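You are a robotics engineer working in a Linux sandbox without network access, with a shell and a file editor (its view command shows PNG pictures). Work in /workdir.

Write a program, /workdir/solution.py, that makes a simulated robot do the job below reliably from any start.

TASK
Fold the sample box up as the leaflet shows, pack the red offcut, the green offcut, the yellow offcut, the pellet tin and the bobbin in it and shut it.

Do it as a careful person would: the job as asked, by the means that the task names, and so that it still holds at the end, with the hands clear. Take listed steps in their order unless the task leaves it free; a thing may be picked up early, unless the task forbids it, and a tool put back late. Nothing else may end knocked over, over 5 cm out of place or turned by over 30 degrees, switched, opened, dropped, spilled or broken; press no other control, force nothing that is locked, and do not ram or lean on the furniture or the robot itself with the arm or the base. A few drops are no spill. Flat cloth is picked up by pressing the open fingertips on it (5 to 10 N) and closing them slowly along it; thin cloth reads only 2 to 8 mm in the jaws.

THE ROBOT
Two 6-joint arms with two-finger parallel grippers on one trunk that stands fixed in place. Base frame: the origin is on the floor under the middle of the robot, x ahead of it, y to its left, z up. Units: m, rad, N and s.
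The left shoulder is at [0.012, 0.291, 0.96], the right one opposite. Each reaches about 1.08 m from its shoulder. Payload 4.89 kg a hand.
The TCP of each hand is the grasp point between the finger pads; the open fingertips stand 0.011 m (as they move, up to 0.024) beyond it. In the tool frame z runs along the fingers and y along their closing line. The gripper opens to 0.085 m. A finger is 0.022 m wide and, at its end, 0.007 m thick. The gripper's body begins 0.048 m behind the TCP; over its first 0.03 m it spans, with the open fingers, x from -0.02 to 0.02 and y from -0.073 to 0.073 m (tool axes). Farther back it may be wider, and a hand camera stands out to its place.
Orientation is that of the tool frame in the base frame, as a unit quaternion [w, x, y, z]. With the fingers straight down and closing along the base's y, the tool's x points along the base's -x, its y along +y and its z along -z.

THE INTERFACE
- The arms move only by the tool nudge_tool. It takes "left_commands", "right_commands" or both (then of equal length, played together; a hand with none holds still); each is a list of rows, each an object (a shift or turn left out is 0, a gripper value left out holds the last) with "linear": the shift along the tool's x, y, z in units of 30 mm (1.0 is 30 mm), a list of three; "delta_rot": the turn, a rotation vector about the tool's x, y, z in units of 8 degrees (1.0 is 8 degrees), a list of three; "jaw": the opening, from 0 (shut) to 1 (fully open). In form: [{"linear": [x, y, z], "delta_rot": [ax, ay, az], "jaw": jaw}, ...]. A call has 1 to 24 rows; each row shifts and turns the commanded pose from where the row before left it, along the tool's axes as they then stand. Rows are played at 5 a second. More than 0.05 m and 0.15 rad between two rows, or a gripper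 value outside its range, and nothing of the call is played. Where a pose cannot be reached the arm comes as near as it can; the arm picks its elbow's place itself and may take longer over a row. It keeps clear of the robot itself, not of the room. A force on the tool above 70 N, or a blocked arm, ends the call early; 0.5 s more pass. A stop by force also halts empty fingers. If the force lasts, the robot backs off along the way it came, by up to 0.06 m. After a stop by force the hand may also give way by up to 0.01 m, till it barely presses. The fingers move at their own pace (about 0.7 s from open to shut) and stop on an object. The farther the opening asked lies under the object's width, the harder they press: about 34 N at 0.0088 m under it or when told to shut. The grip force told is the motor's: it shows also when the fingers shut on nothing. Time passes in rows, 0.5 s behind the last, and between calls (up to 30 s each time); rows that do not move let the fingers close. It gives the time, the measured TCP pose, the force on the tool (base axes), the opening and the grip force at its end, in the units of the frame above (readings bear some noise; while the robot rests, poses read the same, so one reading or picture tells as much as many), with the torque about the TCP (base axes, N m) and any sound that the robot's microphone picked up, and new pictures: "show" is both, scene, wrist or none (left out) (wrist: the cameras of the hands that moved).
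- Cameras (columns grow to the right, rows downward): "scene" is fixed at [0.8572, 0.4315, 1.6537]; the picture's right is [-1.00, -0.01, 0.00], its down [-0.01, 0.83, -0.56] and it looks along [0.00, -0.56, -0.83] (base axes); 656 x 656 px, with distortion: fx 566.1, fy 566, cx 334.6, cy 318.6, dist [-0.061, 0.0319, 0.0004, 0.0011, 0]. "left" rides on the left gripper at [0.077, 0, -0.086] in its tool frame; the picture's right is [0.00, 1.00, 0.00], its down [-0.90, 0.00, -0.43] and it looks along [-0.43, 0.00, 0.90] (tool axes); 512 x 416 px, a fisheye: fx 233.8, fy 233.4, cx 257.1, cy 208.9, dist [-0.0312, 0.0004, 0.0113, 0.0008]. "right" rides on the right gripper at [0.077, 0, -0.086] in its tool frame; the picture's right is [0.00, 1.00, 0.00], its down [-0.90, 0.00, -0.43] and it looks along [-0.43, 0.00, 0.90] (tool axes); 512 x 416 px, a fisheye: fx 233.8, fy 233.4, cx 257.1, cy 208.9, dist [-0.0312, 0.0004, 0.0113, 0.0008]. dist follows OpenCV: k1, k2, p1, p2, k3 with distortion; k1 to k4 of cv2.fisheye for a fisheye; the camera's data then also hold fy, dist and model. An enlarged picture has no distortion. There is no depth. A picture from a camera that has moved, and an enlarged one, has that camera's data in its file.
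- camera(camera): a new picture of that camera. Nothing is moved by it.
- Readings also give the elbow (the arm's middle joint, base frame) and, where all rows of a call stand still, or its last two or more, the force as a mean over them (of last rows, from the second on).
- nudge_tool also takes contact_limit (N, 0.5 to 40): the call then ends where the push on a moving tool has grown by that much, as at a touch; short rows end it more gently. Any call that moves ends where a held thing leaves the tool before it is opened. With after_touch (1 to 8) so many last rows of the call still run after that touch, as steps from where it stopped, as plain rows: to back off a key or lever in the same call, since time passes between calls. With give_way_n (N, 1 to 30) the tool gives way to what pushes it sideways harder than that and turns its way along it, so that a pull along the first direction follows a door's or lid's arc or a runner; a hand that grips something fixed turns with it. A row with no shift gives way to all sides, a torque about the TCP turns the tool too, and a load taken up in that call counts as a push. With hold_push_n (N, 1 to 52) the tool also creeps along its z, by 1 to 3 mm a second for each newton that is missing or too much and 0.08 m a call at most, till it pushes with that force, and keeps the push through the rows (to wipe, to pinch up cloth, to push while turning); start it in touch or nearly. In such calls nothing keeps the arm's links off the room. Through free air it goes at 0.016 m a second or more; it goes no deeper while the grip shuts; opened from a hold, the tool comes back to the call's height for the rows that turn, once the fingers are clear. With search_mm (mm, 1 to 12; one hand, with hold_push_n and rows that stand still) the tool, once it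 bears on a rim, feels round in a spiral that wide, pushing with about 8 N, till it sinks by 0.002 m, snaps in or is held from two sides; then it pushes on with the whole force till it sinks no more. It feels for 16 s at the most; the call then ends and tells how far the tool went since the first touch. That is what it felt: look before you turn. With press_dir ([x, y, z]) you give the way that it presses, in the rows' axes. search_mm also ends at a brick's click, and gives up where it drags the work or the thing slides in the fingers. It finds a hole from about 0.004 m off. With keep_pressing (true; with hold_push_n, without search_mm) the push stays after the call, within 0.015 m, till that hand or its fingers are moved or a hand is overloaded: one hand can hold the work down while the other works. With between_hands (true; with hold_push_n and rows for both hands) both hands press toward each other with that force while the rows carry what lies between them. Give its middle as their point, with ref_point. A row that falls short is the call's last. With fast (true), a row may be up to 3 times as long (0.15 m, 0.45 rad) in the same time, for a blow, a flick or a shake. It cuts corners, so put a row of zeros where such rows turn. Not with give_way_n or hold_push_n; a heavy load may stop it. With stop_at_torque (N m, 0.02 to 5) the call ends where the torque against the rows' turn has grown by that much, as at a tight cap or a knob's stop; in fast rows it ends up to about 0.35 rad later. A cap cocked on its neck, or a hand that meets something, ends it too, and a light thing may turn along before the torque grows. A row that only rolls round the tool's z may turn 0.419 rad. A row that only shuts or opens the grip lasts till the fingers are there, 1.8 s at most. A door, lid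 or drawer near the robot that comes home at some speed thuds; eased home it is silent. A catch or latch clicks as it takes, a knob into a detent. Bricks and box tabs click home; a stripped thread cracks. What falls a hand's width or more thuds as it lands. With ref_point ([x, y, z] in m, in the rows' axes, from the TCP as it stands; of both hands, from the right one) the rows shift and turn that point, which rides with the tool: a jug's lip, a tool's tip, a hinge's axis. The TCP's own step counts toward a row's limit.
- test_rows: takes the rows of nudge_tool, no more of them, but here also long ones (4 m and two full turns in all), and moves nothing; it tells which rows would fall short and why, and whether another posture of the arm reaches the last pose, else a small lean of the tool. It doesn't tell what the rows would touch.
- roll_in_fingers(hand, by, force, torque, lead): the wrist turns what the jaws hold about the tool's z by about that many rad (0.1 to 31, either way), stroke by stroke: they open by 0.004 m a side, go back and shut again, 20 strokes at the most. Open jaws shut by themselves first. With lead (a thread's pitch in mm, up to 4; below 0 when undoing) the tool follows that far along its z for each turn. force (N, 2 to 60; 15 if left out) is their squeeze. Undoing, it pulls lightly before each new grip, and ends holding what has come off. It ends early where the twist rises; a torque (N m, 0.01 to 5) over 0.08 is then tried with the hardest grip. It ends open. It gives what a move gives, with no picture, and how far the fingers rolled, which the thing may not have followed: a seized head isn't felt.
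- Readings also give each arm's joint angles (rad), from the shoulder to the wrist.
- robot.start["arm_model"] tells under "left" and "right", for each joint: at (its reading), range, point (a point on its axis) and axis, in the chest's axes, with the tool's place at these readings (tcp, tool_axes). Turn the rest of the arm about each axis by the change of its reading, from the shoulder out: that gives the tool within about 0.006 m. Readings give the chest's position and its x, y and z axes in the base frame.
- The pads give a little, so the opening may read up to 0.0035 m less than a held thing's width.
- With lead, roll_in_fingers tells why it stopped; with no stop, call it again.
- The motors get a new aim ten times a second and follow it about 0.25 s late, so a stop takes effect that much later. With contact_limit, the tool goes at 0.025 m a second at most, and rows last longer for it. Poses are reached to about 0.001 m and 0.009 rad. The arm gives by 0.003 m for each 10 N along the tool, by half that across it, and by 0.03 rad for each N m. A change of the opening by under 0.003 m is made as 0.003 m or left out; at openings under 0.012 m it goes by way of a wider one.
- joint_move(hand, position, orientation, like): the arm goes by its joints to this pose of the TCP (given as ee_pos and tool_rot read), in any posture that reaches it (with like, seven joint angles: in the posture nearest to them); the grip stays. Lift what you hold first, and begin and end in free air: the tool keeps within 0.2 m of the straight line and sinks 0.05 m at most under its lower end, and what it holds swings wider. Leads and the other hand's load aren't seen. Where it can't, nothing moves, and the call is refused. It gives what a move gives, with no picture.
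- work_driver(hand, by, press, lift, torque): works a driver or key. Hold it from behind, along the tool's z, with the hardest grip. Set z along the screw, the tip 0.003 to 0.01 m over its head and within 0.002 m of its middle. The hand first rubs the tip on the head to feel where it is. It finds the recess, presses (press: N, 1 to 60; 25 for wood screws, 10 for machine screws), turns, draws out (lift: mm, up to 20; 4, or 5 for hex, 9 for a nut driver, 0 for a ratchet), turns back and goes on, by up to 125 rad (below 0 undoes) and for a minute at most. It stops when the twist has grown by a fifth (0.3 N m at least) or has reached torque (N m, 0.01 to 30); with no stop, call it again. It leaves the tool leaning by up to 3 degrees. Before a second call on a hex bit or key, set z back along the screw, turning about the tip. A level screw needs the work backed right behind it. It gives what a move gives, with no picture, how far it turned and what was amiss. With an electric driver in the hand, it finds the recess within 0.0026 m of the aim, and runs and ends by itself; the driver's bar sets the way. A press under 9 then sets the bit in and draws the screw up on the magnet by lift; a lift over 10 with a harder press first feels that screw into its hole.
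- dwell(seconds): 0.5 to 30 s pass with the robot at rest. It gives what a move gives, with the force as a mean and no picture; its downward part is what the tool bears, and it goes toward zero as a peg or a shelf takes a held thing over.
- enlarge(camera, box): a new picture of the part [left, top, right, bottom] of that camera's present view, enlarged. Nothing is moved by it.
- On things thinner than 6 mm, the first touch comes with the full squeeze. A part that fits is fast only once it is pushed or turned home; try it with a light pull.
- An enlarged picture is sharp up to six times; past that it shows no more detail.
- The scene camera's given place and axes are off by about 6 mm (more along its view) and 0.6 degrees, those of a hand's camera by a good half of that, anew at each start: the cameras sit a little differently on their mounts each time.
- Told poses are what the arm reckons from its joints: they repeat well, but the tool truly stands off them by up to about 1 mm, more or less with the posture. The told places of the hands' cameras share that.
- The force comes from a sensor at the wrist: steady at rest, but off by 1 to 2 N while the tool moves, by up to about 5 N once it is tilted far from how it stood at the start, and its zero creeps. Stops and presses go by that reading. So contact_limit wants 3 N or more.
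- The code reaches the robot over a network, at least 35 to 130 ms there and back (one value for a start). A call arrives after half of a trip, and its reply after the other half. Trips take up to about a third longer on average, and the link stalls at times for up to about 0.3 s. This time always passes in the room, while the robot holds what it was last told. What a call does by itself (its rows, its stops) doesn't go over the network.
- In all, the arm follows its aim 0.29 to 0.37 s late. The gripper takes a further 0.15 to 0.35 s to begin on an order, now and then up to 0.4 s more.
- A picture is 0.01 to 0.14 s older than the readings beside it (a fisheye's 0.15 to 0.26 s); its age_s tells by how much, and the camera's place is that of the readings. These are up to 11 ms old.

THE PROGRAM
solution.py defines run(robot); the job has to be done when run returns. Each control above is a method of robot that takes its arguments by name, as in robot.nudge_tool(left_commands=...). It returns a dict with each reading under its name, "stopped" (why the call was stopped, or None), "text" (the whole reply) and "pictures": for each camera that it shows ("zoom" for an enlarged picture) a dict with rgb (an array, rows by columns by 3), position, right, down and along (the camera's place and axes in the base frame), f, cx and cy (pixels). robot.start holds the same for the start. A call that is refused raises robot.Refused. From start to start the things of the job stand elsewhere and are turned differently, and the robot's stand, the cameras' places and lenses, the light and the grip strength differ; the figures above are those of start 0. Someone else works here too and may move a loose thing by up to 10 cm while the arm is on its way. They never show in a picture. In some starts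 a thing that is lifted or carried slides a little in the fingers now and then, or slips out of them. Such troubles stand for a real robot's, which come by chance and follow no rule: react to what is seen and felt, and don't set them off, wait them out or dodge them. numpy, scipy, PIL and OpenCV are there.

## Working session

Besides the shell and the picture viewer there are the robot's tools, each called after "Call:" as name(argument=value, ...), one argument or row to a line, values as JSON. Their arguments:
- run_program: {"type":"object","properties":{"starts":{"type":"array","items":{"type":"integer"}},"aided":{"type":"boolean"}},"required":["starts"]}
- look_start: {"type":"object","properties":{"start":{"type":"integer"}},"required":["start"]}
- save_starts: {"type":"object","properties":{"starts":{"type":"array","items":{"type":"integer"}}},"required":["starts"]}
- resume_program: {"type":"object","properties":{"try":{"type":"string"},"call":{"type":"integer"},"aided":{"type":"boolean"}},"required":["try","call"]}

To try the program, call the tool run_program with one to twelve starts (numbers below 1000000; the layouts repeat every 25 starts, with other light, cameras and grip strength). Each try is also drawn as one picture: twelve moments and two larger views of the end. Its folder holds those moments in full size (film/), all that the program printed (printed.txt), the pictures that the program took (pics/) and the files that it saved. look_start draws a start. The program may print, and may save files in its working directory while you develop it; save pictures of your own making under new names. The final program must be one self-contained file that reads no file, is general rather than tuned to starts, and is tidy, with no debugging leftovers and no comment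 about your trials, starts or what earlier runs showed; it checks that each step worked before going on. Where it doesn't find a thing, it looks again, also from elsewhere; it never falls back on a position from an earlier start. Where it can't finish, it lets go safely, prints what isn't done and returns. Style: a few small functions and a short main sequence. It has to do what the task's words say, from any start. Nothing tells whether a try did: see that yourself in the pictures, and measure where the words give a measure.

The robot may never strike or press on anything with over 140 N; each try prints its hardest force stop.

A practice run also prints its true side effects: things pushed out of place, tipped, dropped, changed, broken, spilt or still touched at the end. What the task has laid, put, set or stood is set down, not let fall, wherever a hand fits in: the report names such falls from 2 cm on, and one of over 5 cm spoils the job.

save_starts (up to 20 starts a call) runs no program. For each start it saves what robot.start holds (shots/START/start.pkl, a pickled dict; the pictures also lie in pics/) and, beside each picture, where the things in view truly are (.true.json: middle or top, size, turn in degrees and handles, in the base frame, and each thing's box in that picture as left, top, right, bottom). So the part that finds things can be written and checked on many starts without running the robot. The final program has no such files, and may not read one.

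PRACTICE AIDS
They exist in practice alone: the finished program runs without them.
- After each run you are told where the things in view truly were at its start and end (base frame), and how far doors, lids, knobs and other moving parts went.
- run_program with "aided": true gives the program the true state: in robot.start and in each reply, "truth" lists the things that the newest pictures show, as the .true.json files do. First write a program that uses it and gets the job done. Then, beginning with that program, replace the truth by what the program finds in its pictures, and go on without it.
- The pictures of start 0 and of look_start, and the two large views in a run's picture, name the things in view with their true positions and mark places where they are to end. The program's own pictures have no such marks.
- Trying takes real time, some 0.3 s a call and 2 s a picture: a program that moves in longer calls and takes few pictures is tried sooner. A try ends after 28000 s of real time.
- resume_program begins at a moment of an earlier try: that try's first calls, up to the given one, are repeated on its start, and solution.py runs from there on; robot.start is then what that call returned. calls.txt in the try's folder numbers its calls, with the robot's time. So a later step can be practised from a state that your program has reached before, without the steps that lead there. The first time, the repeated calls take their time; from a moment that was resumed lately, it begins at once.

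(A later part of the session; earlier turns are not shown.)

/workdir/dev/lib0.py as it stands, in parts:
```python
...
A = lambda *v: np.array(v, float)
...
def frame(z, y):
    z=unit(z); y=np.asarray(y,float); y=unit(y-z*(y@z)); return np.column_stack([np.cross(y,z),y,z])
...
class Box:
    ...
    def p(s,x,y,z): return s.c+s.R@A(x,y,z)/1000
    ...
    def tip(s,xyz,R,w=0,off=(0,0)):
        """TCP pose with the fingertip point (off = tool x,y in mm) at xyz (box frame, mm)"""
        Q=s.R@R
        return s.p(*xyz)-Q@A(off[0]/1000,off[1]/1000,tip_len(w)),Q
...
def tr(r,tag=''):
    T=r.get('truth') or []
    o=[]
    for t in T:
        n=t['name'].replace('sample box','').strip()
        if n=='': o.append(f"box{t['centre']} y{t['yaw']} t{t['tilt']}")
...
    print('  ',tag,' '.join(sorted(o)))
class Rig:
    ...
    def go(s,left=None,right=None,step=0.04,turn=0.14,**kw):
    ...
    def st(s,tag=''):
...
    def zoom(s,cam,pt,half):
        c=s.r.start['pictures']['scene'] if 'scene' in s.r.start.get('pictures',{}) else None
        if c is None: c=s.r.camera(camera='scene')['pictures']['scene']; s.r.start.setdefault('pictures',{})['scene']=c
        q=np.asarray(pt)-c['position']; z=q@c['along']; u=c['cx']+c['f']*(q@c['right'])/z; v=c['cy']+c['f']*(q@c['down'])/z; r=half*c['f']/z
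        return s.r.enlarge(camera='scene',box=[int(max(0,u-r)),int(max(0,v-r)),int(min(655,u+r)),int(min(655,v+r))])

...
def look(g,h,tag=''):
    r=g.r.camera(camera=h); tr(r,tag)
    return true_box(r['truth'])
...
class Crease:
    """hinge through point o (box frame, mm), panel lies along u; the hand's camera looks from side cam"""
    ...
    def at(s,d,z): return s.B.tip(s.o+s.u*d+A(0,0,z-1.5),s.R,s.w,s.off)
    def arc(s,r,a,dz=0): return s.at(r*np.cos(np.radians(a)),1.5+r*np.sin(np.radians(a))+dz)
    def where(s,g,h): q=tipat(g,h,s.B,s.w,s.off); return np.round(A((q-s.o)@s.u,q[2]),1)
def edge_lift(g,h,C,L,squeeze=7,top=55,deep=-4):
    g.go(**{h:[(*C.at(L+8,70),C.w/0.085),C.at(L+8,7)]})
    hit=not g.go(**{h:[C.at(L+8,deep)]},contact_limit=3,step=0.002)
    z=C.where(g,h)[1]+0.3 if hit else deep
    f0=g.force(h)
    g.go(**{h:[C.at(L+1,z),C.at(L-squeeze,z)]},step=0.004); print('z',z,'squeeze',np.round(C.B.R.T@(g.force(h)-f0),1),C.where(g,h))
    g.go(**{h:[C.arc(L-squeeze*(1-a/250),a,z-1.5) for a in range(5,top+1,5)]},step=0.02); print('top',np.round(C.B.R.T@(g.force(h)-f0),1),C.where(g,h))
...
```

```bash
cd /workdir && ls && cat dev/lib0.py && cat dev/e1.py
```

```text
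dev
pics
runs
shots
solution.py
start0
import numpy as np, cv2, pickle, time
from scipy.spatial.transform import Rotation as Rot
np.set_printoptions(suppress=True, precision=4, linewidth=200)
A = lambda *v: np.array(v, float)
def unit(v): v=np.asarray(v,float); return v/np.linalg.norm(v)
def rot(axis, deg): return Rot.from_rotvec(unit(axis)*np.radians(deg)).as_matrix()
def quat2R(q): return Rot.from_quat([q[1],q[2],q[3],q[0]]).as_matrix()
def frame(z, y):
    z=unit(z); y=np.asarray(y,float); y=unit(y-z*(y@z)); return np.column_stack([np.cross(y,z),y,z])
DOWN=frame((0,0,-1),(0,1,0))
def tip_len(w): return 0.024-0.0568+np.sqrt(0.0571**2-(w/2-0.0059)**2)
TABLE=0.74
class Box:
    def __init__(s,c,yaw): s.c=A(c[0],c[1],TABLE); s.yaw=yaw; s.R=rot((0,0,1),yaw)
    def p(s,x,y,z): return s.c+s.R@A(x,y,z)/1000
    def loc(s,p): return s.R.T@(np.asarray(p)-s.c)*1000
    def tip(s,xyz,R,w=0,off=(0,0)):
        """TCP pose with the fingertip point (off = tool x,y in mm) at xyz (box frame, mm)"""
        Q=s.R@R
        return s.p(*xyz)-Q@A(off[0]/1000,off[1]/1000,tip_len(w)),Q
PIV={'left side':(-91.3,0),'right side':(91.3,0),'front wall':(0,-81.5),'back wall':(0,81.5),'lid':(0,130.5),'lid flap':(0,283.5),'left lid wing':(-86.8,207.2),'right lid wing':(86.8,207.2),'wall top':(0,-130.4),'inner wall':(0,-137.5)}
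def true_box(truth):
    T={t['name'].replace('sample box','').strip():t for t in truth}; b=T['']
    a=[(0,0)]; w=[b['centre'][:2]]
    for n,v in PIV.items():
        if n in T and abs(T[n]['pivot'][2]-0.7415)<0.0011: a.append(v); w.append(T[n]['pivot'][:2])
    a=np.array(a)/1000; w=np.array(w); za=(a-a.mean(0))@[1,1j]; zw=(w-w.mean(0))@[1,1j]
    num=np.sum(zw*np.conj(za))+0.004*np.exp(1j*np.radians(b['yaw'])); yaw=np.angle(num)
    c=w.mean(0)@[1,1j]-(a.mean(0)@[1,1j])*np.exp(1j*yaw)
    return Box((c.real,c.imag),np.degrees(yaw))
def tr(r,tag=''):
    T=r.get('truth') or []
    o=[]
    for t in T:
        n=t['name'].replace('sample box','').strip()
        if n=='': o.append(f"box{t['centre']} y{t['yaw']} t{t['tilt']}")
        elif 'now' in t: o+=[f"{''.join(w[0] for w in n.split()) if ' ' in n else n}={t['now']:.0f}"]*(abs(t['now'])>1.5)
    print('  ',tag,' '.join(sorted(o)))
class Rig:
    def __init__(s, robot):
        s.r=robot; s.last=robot.start; s.cmd={}; s.jaw={}
        for h in ('left','right'): s.sync(h); s.jaw[h]=min(1,s.last[h+'_grip_width']/0.085)
    def pose(s,h): return np.array(s.last[h+'_ee_pos']), quat2R(s.last[h+'_tool_rot'])
    def force(s,h): return np.array(s.last[h+'_ft_force'])
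    def sync(s,h): s.cmd[h]=s.pose(h)
    def rows(s,h,way,step,turn):
        p,R=s.cmd[h]; out=[]
        for w in way:
            q,Q=np.asarray(w[0],float),w[1]; jaw=w[2] if len(w)>2 else None
            rv=Rot.from_matrix(R.T@Q).as_rotvec()
            n=max(1,int(np.ceil(np.linalg.norm(q-p)/step-1e-6)),int(np.ceil(np.linalg.norm(rv)/turn-1e-6)))
            d=(q-p)/n; dR=Rot.from_rotvec(rv/n).as_matrix()
            for i in range(n):
                row={'linear':(R.T@d/0.03).tolist(),'delta_rot':(np.degrees(rv/n)/8).tolist()}
                if jaw is not None: row['jaw']=float(jaw); s.jaw[h]=jaw
                p=p+d; R=R@dR; out.append((row,p,R))
        return out
    def go(s,left=None,right=None,step=0.04,turn=0.14,**kw):
        plan={h:s.rows(h,w,step,turn) for h,w in (('left',left),('right',right)) if w}
        n=max(map(len,plan.values()))
        for h,v in plan.items(): v+= [({},v[-1][1],v[-1][2])]*(n-len(v))
        for i in range(0,n,24):
            s.last=s.r.nudge_tool(**{h+'_commands':[x[0] for x in v[i:i+24]] for h,v in plan.items()},**kw)
            if s.last['stopped']:
                print('STOP',s.last['stopped'][:70])
                for h in plan: s.sync(h)
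                return False
            for h,v in plan.items():
                s.cmd[h]=v[i:i+24][-1][1:]
                e=s.err(h)
                if np.linalg.norm(e[0])>9 or e[1]>3: print('OFF',h,e,s.last['text'][:0])
            for l in s.last['text'].splitlines():
                if any(k in l for k in ('sound','click','heard','short','thud')): print('>>',l[:200])
        return True
    def err(s,h):
        p,R=s.pose(h); q,Q=s.cmd[h]
        return np.round((p-q)*1000,1), round(float(np.degrees(np.linalg.norm(Rot.from_matrix(R.T@Q).as_rotvec()))),2)
    def st(s,tag=''):
        print(tag,'t=%.1f'%s.last['time'],*[f"{h[0]}:e{s.err(h)[0]} F{np.round(s.force(h),1)}" for h in ('left','right')])
    def zoom(s,cam,pt,half):
        c=s.r.start['pictures']['scene'] if 'scene' in s.r.start.get('pictures',{}) else None
        if c is None: c=s.r.camera(camera='scene')['pictures']['scene']; s.r.start.setdefault('pictures',{})['scene']=c
        q=np.asarray(pt)-c['position']; z=q@c['along']; u=c['cx']+c['f']*(q@c['right'])/z; v=c['cy']+c['f']*(q@c['down'])/z; r=half*c['f']/z
        return s.r.enlarge(camera='scene',box=[int(max(0,u-r)),int(max(0,v-r)),int(min(655,u+r)),int(min(655,v+r))])

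def tilt(axis,deg,R): return rot(axis,deg)@R
def tipat(g,h,B,w=0,off=(0,0)):
    p,R=g.pose(h); return B.loc(p+R@A(off[0]/1000,off[1]/1000,tip_len(w)))
def look(g,h,tag=''):
    r=g.r.camera(camera=h); tr(r,tag)
    return true_box(r['truth'])
def hold(g,h,B,xy,R,force,z0=8,w=0,via=()):
    g.go(**{h:[*via,(*B.tip((*xy,70),R,w),w/0.085),B.tip((*xy,z0),R,w)]})
    press(g,h,force)
def press(g,h,force):
    g.go(**{h:[g.cmd[h]]*3},hold_push_n=force,keep_pressing=True,press_dir=(g.cmd[h][1].T@A(0,0,-1)).tolist()); g.sync(h)
def lift_off(g,h,dz=0.08):
    g.sync(h); p,R=g.cmd[h]; g.go(**{h:[(p+A(0,0,dz),R)]}); g.sync(h)
class Crease:
    """hinge through point o (box frame, mm), panel lies along u; the hand's camera looks from side cam"""
    def __init__(s,B,o,u,cam,lean=6,w=0.085):
        s.B=B; s.o=A(*o,1.5); s.u=A(*u,0); s.w=w
        y=np.cross(A(0,0,-1),A(*cam,0)); s.sg=np.sign(y@s.u)
        s.R=frame(-s.u*np.sin(np.radians(lean))-A(0,0,1)*np.cos(np.radians(lean)),y); s.off=(0,s.sg*w*500)
    def at(s,d,z): return s.B.tip(s.o+s.u*d+A(0,0,z-1.5),s.R,s.w,s.off)
    def arc(s,r,a,dz=0): return s.at(r*np.cos(np.radians(a)),1.5+r*np.sin(np.radians(a))+dz)
    def where(s,g,h): q=tipat(g,h,s.B,s.w,s.off); return np.round(A((q-s.o)@s.u,q[2]),1)
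def edge_lift(g,h,C,L,squeeze=7,top=55,deep=-4):
    g.go(**{h:[(*C.at(L+8,70),C.w/0.085),C.at(L+8,7)]})
    hit=not g.go(**{h:[C.at(L+8,deep)]},contact_limit=3,step=0.002)
    z=C.where(g,h)[1]+0.3 if hit else deep
    f0=g.force(h)
    g.go(**{h:[C.at(L+1,z),C.at(L-squeeze,z)]},step=0.004); print('z',z,'squeeze',np.round(C.B.R.T@(g.force(h)-f0),1),C.where(g,h))
    g.go(**{h:[C.arc(L-squeeze*(1-a/250),a,z-1.5) for a in range(5,top+1,5)]},step=0.02); print('top',np.round(C.B.R.T@(g.force(h)-f0),1),C.where(g,h))
def side(g,h,C,over=137):
    edge_lift(g,h,C,49.2)
    g.go(**{h:[C.at(45,40),C.at(58,30),C.at(56,7),C.at(42,9),C.at(34,13),C.at(19,22),C.at(4,29),C.at(-10,33),C.arc(37,over-3)]},step=0.012)
    g.go(**{h:[g.cmd[h]]*24}); g.st('over')
    g.go(**{h:[C.at(-5,33),C.at(22,33),C.at(22,75)]},step=0.02)
def run(robot):
    t0=time.time()
    g=Rig(robot); B=true_box(robot.start['truth']); print(B.c,B.yaw)
    RL=tilt((1,0,0),-35,DOWN)
    hold(g,'left',B,(0,55),RL,40)
    C=Crease(B,(-91.3,-35),(-1,0),(0,-1)); g.go(right=[C.at(60,120)])
    side(g,'right',C); B=look(g,'right','near')
    C=Crease(B,(91.3,-35),(1,0),(0,-1))
    side(g,'right',C); B=look(g,'right','far')
    print(time.time()-t0)
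```

```bash
cd /workdir && cat runs/017_start6/calls.txt | head -60; cat runs/017_start6/printed.txt | tail -40; ls runs/017_start6 runs/017_start6/pics
```

```text
1 2.7 s nudge_tool
2 4.0 s nudge_tool
3 8.3 s nudge_tool
4 9.8 s nudge_tool
5 11.7 s nudge_tool
6 13.3 s nudge_tool
7 16.2 s nudge_tool
8 20.3 s nudge_tool
9 25.9 s nudge_tool
10 28.0 s nudge_tool
11 28.1 s camera
12 30.2 s nudge_tool
13 32.4 s nudge_tool
14 34.1 s nudge_tool
15 37.0 s nudge_tool
16 41.2 s nudge_tool
17 46.7 s nudge_tool
18 48.8 s nudge_tool
19 49.0 s camera
[ 0.7201 -0.0668  0.74  ] 6.532691691077348
z -4 squeeze [-10.5  -1.9   1.5] [45.  -3.3]
top [-10.1  -3.3   4. ] [27.9 33.7]
over t=25.9 l:e[4.8 1.4 0. ] F[ 5.7  1.8 39.9] r:e[-0.6 -0.   1. ] F[-5.5  0.8 -0.6]
   near box[0.727, -0.065, 0.741] y8.0 t0 ls=70
STOP stopped in row 6 (right hand): the force on the tool changed by as muc
z 1.0 squeeze [13.  -2.1 -2. ] [46.1  3.1]
top [ 6.6 -0.7  0.1] [27.  38.8]
over t=46.7 l:e[ 2.8  0.9 -0.2] F[-0.7  1.1 41.5] r:e[0.5 0.5 0.9] F[ 4.  -0.4  1.5]
   far box[0.724, -0.066, 0.741] y7.0 t0 ls=70 rs=74
84.92838287353516
runs/017_start6:
calls.txt
film
film.png
pics
printed.txt
solution.py

runs/017_start6/pics:
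000_left.json
000_left.png
000_right.json
000_right.png
000_scene.json
000_scene.png
014_right.json
014_right.png
025_right.json
025_right.png
```

View /workdir/runs/017_start6/film.png

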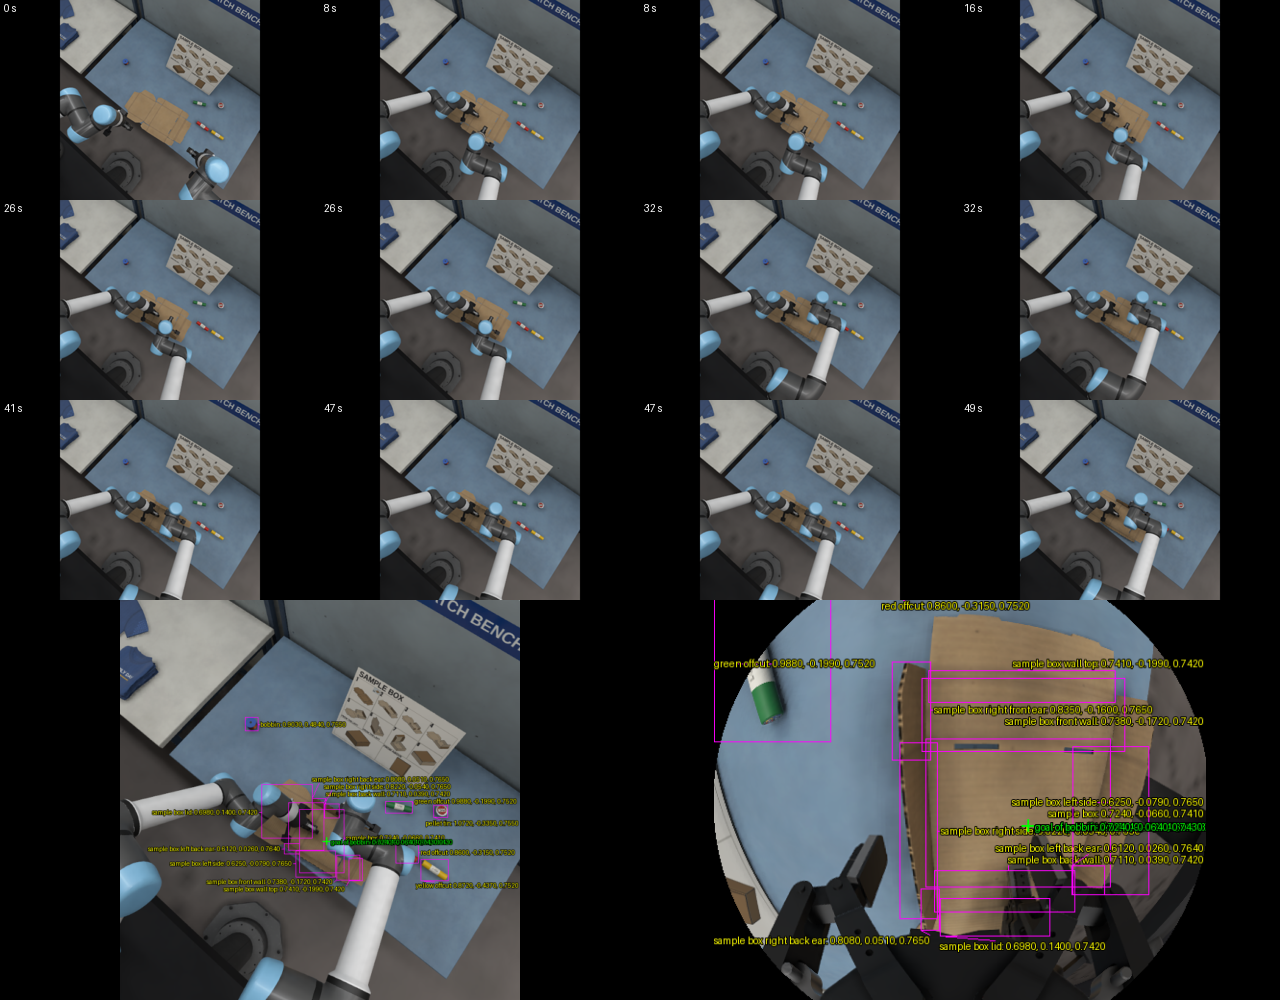

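View /workdir/start0/pics/000_scene.png

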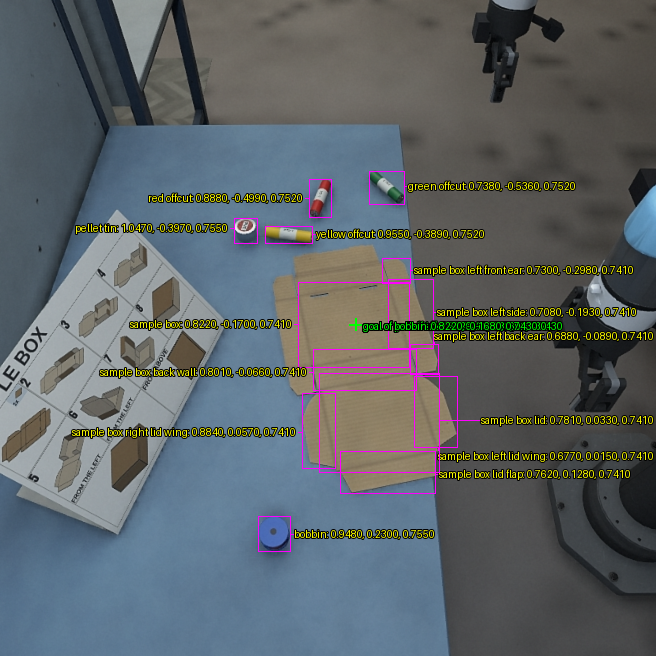

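```bash
cd /workdir && ls pics runs; ls shots/6 shots/6/pics
```

```text
pics:
blank.png
blank_raw.png
grid0.png
grid1.png
grip.png
leaf.png
sheet.png
tops.png

runs:
002_start0
003_start8
004_start6
005_start1
006_start1
007_start1
008_start1
009_start1
010_start1
011_start1
012_start1
013_start1
014_start1
015_start1
016_start1
017_start6
shots/6:
pics
start.pkl

shots/6/pics:
000_left.json
000_left.png
000_left.true.json
000_right.json
000_right.png
000_right.true.json
000_scene.json
000_scene.png
000_scene.true.json
```

View /workdir/pics/leaf.png

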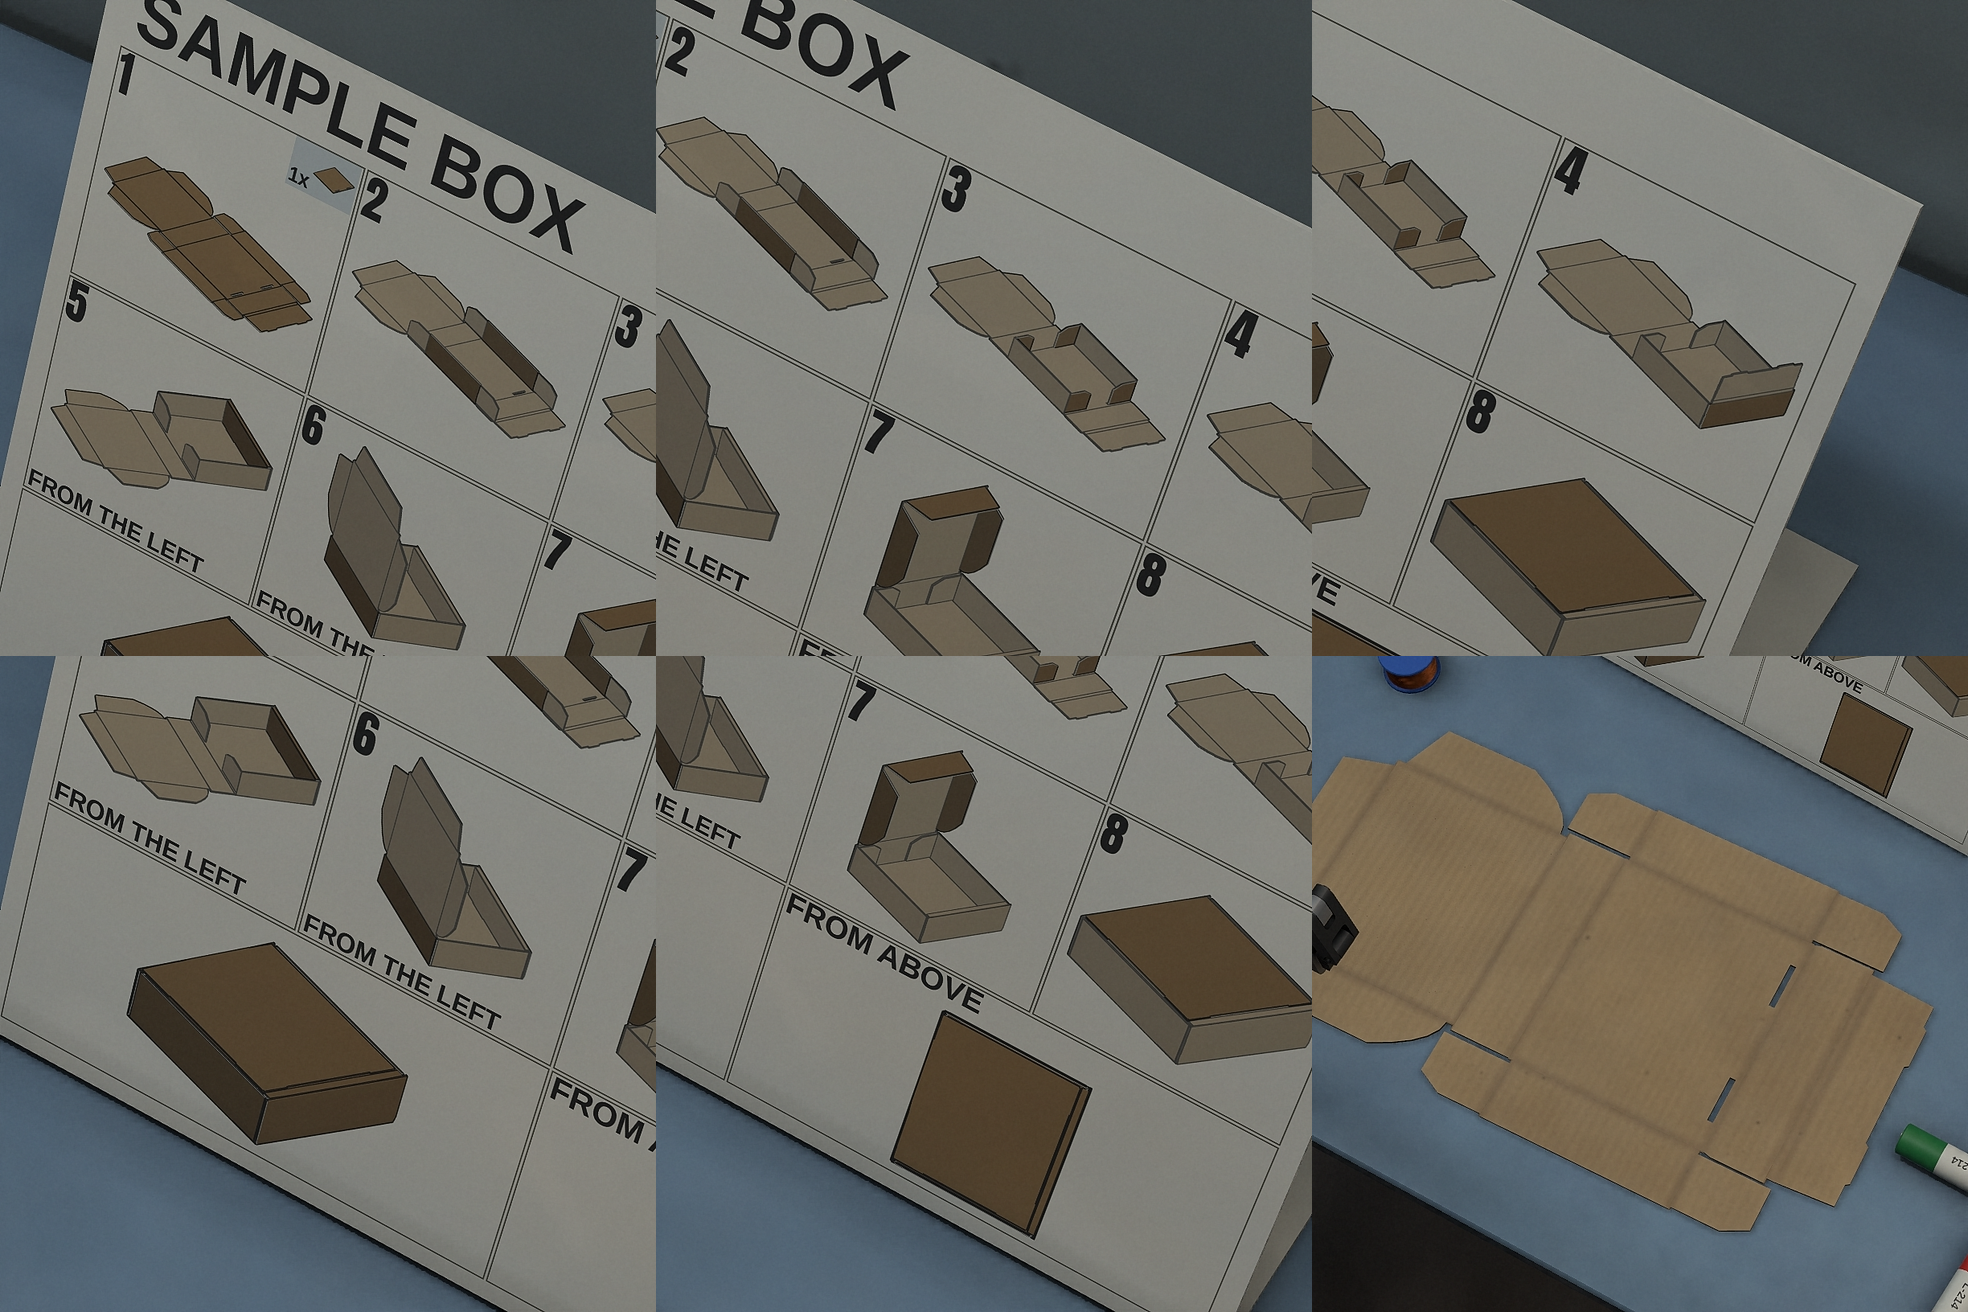

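View /workdir/pics/blank.png

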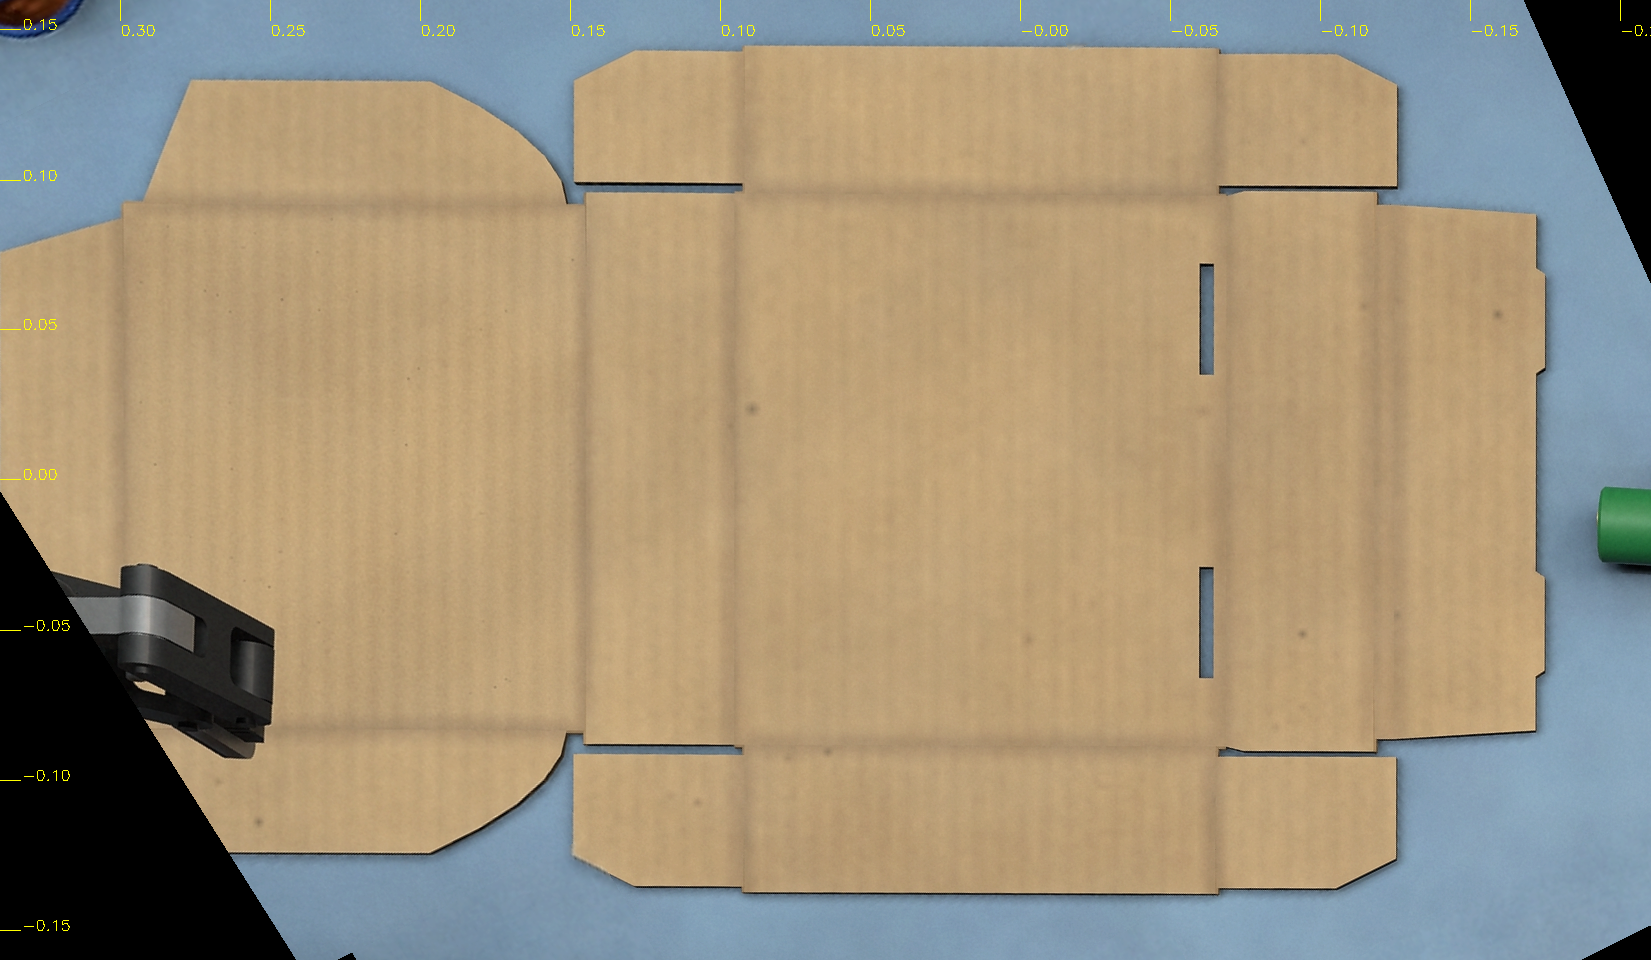

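View /workdir/pics/grip.png

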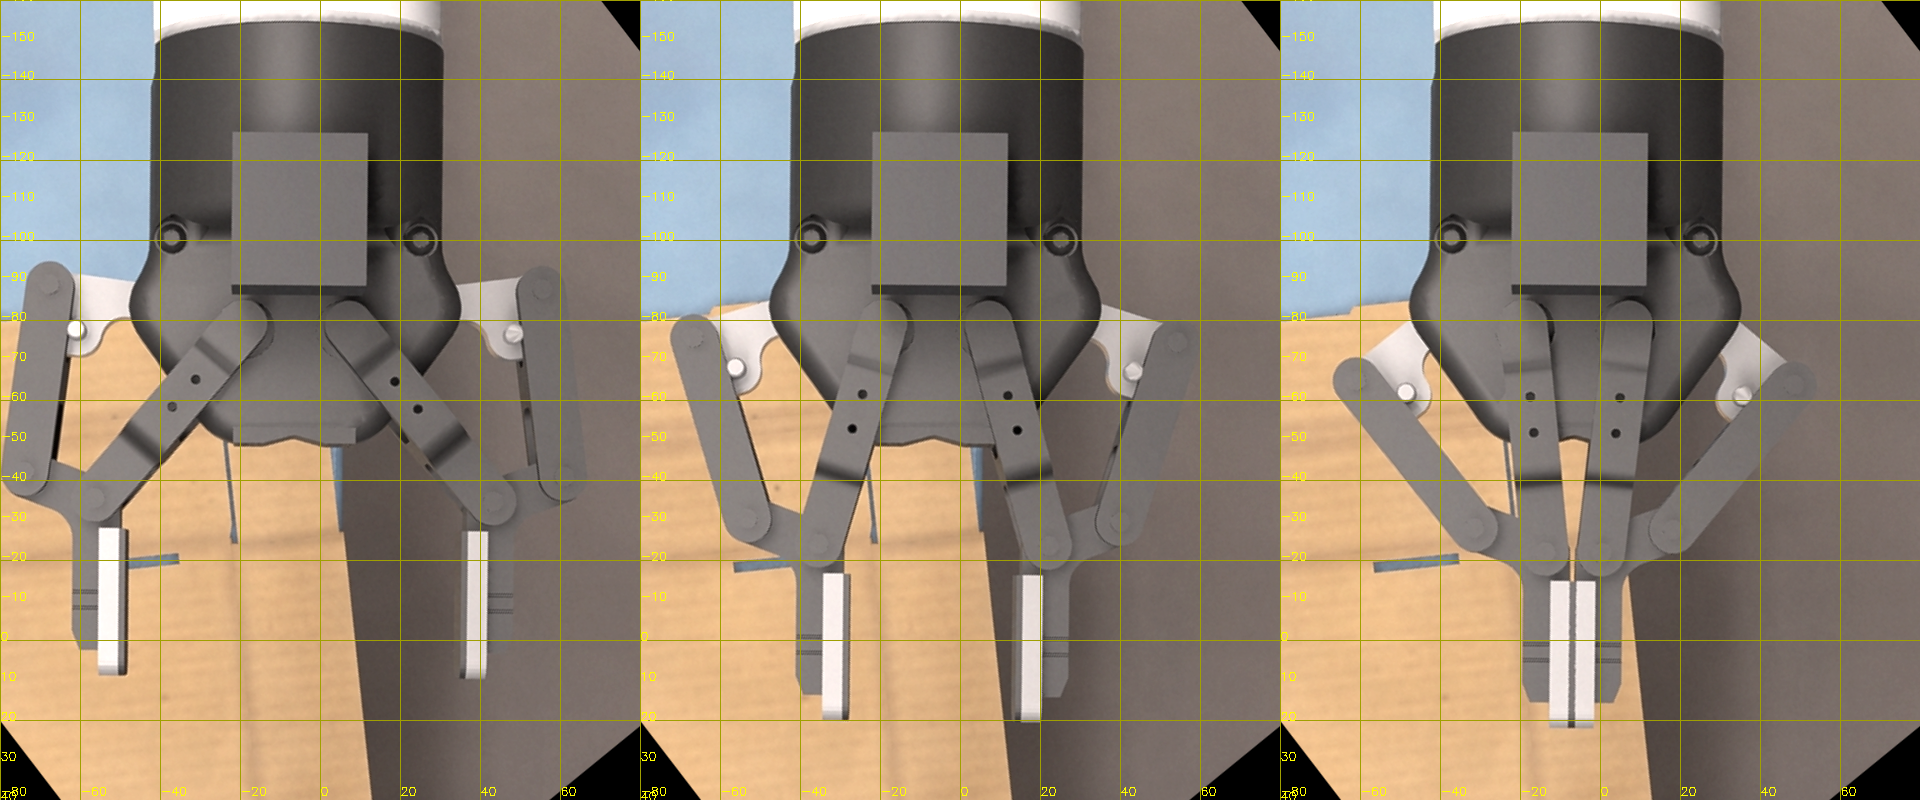

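```bash
cd /workdir && cat > dev/e2.py <<'EOF'
def ear(g,h,B,sx,sy,R,z=22,wait=0):
    # hinge at (sx*92, sy*78); a = inward, b = outward along the side
    P=lambda a,b,zz=z: B.tip((sx*(93-a),sy*(78+b),zz),R)
    g.go(**{h:[(*P(-32,38,75),0),P(-32,38)]})
    g.go(**{h:[P(-10,38),P(10,40),P(28,34),P(42,18),P(48,0),P(46,-20),P(36,-36),P(26,-44)]},step=0.015); g.st('ear')
    tr(g.r.camera(camera=h),'bent')
    g.go(**{h:[P(50,-42),P(50,-42,75)]},step=0.03)
def run(robot):
    g=Rig(robot); B=look(g,'right','start'); g.jaw['left']=0
    for sx in (1,-1):
        C=Crease(B,(sx*91.3,-35),(sx,0),(0,-1))
        g.go(right=[C.at(30,75),C.at(30,28)])
        g.go(right=[C.at(4,31),C.at(-10,33),C.arc(37,120)],step=0.012); g.st('120')
        ok=g.go(right=[C.arc(37,a) for a in range(123,156,3)],contact_limit=5); g.st('limit'); print(C.where(g,'right'))
        g.go(right=[g.cmd['right']]*20); tr(robot.camera(camera='right'),'held')
        g.go(right=[C.at(-5,33),C.at(22,33),C.at(22,75)],step=0.02)
        B=look(g,'right','rest')
    R=frame((0,0,-1),(1,0,0))
    R=frame((0,0,-1),np.cross(A(0,0,-1),A(0,-1,0)))
    for sx in (-1,1):
        ear(g,'right',B,sx,-1,R); B=look(g,'right','ear')
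EOF
cat dev/lib0.py dev/e2.py > solution.py
```

```text
(no output)
```

Call:
resume_program(
  try="017_start6",
  call=19,
  aided=true,
)

```text
start 6: the program ran to its end; ended at 90 s after 25 calls; force stops 0; side effects: lot box is still touched; picture: runs/018_start6/film.png
truly, at the start (base frame, m): sample box middle [0.72, -0.067, 0.741], turned 6.0 degrees; red offcut middle [0.86, -0.315, 0.752], turned 91.0 degrees; sample box inside top [0.72, -0.065, 0.743], turned 6.0 degrees; green offcut middle [0.988, -0.199, 0.752], turned -66.0 degrees; yellow offcut middle [0.872, -0.437, 0.752], turned -87.0 degrees; pellet tin middle [1.072, -0.335, 0.755], turned 130.0 degrees; bobbin middle [0.903, 0.484, 0.755], turned 98.0 degrees; sample box left lid wing middle [0.591, 0.13, 0.741], turned to 0.0 degrees (shut 90.0, open 0.0); sample box left back ear middle [0.593, 0.025, 0.741], turned to 0.0 degrees (shut 90.0, open 0.0); sample box lid middle [0.697, 0.139, 0.741], turned to 0.0 degrees (shut 90.0, open 0.0); sample box back wall middle [0.708, 0.039, 0.741], turned to -0.0 degrees (shut 90.0, open 0.0); sample box inner wall middle [0.738, -0.227, 0.741], turned to -0.0 degrees (shut 90.0, open 0.0); sample box left side middle [0.605, -0.08, 0.741], turned to 0.0 degrees (shut 90.0, open 0.0); sample box lid flap middle [0.686, 0.235, 0.741], turned to 0.0 degrees (shut 90.0, open 0.0); sample box left front ear middle [0.617, -0.187, 0.741], turned to -0.0 degrees (shut 90.0, open 0.0); sample box wall top middle [0.735, -0.2, 0.741], turned to -0.0 degrees (shut 90.0, open 0.0)
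truly, at the end (base frame, m): sample box middle [0.724, -0.066, 0.741], turned 7.0 degrees; red offcut middle [0.86, -0.315, 0.752], turned 91.0 degrees; sample box inside top [0.724, -0.065, 0.743], turned 7.0 degrees; green offcut middle [0.988, -0.199, 0.752], turned -66.0 degrees; yellow offcut middle [0.872, -0.437, 0.752], turned -87.0 degrees; pellet tin middle [1.072, -0.335, 0.755], turned 130.0 degrees; bobbin middle [0.903, 0.484, 0.755], turned 98.0 degrees; sample box back wall middle [0.711, 0.039, 0.742], turned to 0.6 degrees (shut 90.0, open 0.0); sample box right front ear middle [0.806, -0.139, 0.774], turned to 82.4 degrees (shut 90.0, open 0.0); sample box right side middle [0.823, -0.054, 0.765], turned to 70.8 degrees (shut 90.0, open 0.0); sample box left back ear middle [0.612, 0.026, 0.764], turned to -1.3 degrees (shut 90.0, open 0.0); sample box right back ear middle [0.811, 0.051, 0.764], turned to -1.2 degrees (shut 90.0, open 0.0); sample box left side middle [0.626, -0.079, 0.765], turned to 70.9 degrees (shut 90.0, open 0.0); sample box front wall middle [0.738, -0.172, 0.742], turned to 0.0 degrees (shut 90.0, open 0.0); sample box lid middle [0.699, 0.139, 0.742], turned to -0.7 degrees (shut 90.0, open 0.0); sample box left front ear middle [0.663, -0.157, 0.774], turned to 81.8 degrees (shut 90.0, open 0.0)
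truly, parts that move: sample box left lid wing turns from 90 (shut) to 0 (open) degrees: 0 at the start, 0 to 0 on the way, 0 at the end; sample box left back ear turns from 90 (shut) to 0 (open) degrees: 0 at the start, -1.4 to 0.5 on the way, -1.3 at the end; sample box lid turns from 90 (shut) to 0 (open) degrees: 0 at the start, -0.7 to 0 on the way, -0.7 at the end; sample box back wall turns from 90 (shut) to 0 (open) degrees: -0 at the start, -0 to 0.6 on the way, 0.6 at the end; sample box inner wall turns from 90 (shut) to 0 (open) degrees: -0 at the start, -0 to -0 on the way, -0 at the end; sample box left side turns from 90 (shut) to 0 (open) degrees: 0 at the start, 0 to 133.6 on the way, 70.9 at the end; sample box lid flap turns from 90 (shut) to 0 (open) degrees: 0 at the start, 0 to 0 on the way, 0 at the end; sample box left front ear turns from 90 (shut) to 0 (open) degrees: -0 at the start, -1.2 to 159.4 on the way, 81.8 at the end
   start box[0.724, -0.066, 0.741] y7.0 t0 ls=70 rs=74
120 t=52.3 l:e[0.1 0.  0. ] F[-0.2  1.2 41.5] r:e[ 0.5 -0.1 -0.3] F[ 3.7 -0.2 -0.2]
STOP stopped in row 9 (right hand): the force on the tool changed by as muc
limit t=54.7 l:e[0.1 0.  0. ] F[-0.3  0.7 41.8] r:e[0. 0. 0.] F[ 2.6 -0.6  1. ]
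[-25.6  28.9]
   held box[0.724, -0.066, 0.741] y7.0 t0 ls=70 rs=134
   rest box[0.724, -0.066, 0.741] y7.0 t0 ls=70 rs=79
120 t=65.8 l:e[ 0.1 -0.1  0. ] F[ 0.3  0.7 41.3] r:e[-1.3 -0.7 -0.3] F[-4.2 -0.8 -0.7]
STOP stopped in row 8 (right hand): the force on the tool changed by as muc
limit t=68.0 l:e[ 0.2 -0.1  0. ] F[ 0.7  0.5 40.6] r:e[0. 0. 0.] F[-2.4 -0.2  2.2]
[-25.9  28.4]
   held box[0.724, -0.066, 0.741] y7.0 t0 ls=134 rs=79
   rest box[0.724, -0.066, 0.741] y7.0 t0 ls=78 rs=79
ear t=80.6 l:e[ 0.4 -0.2  0. ] F[-0.5  1.1 41.6] r:e[ 0.8  0.5 -1.4] F[ 0.8 -1.  -0.1]
   bent box[0.724, -0.066, 0.741] y7.0 t0 lfe=159 ls=72 rs=79
   ear box[0.724, -0.066, 0.741] y7.0 t0 lfe=82 ls=71 rs=79
ear t=88.2 l:e[ 0.5 -0.3  0. ] F[-0.5  1.2 41.2] r:e[0.1 0.2 0. ] F[-0.9 -1.   0. ]
   bent box[0.724, -0.066, 0.741] y7.0 t0 ls=71 rfe=159 rs=72
   ear box[0.724, -0.066, 0.741] y7.0 t0 lfe=82 ls=71 rfe=82 rs=71
```

```bash
cd /workdir && cat > dev/e3.py <<'EOF'
def run(robot):
    g=Rig(robot); B=look(g,'right','start'); g.jaw['left']=0; h='right'
    C=Crease(B,(0,-81.5),(0,-1),(-1,0))
    g.go(right=[C.at(60,110)])
    edge_lift(g,h,C,103.5,squeeze=5,top=55)
    tr(robot.camera(camera=h),'55')
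    g.go(right=[C.at(40,84),C.at(20,84),C.at(0,84)],step=0.012); g.st('up')
    tr(robot.camera(camera=h),'90'); g.zoom('scene',B.p(0,-60,30),0.17)
    g.go(right=[C.at(60,84),C.at(90,84),C.at(90,120)],step=0.02)
    B=look(g,h,'rest'); g.zoom('scene',B.p(0,-60,30),0.17)
EOF
cat dev/lib0.py dev/e3.py > solution.py; tail -3 runs/018_start6/calls.txt
```

```text
42 88.3 s camera
43 89.7 s nudge_tool
44 89.8 s camera
```

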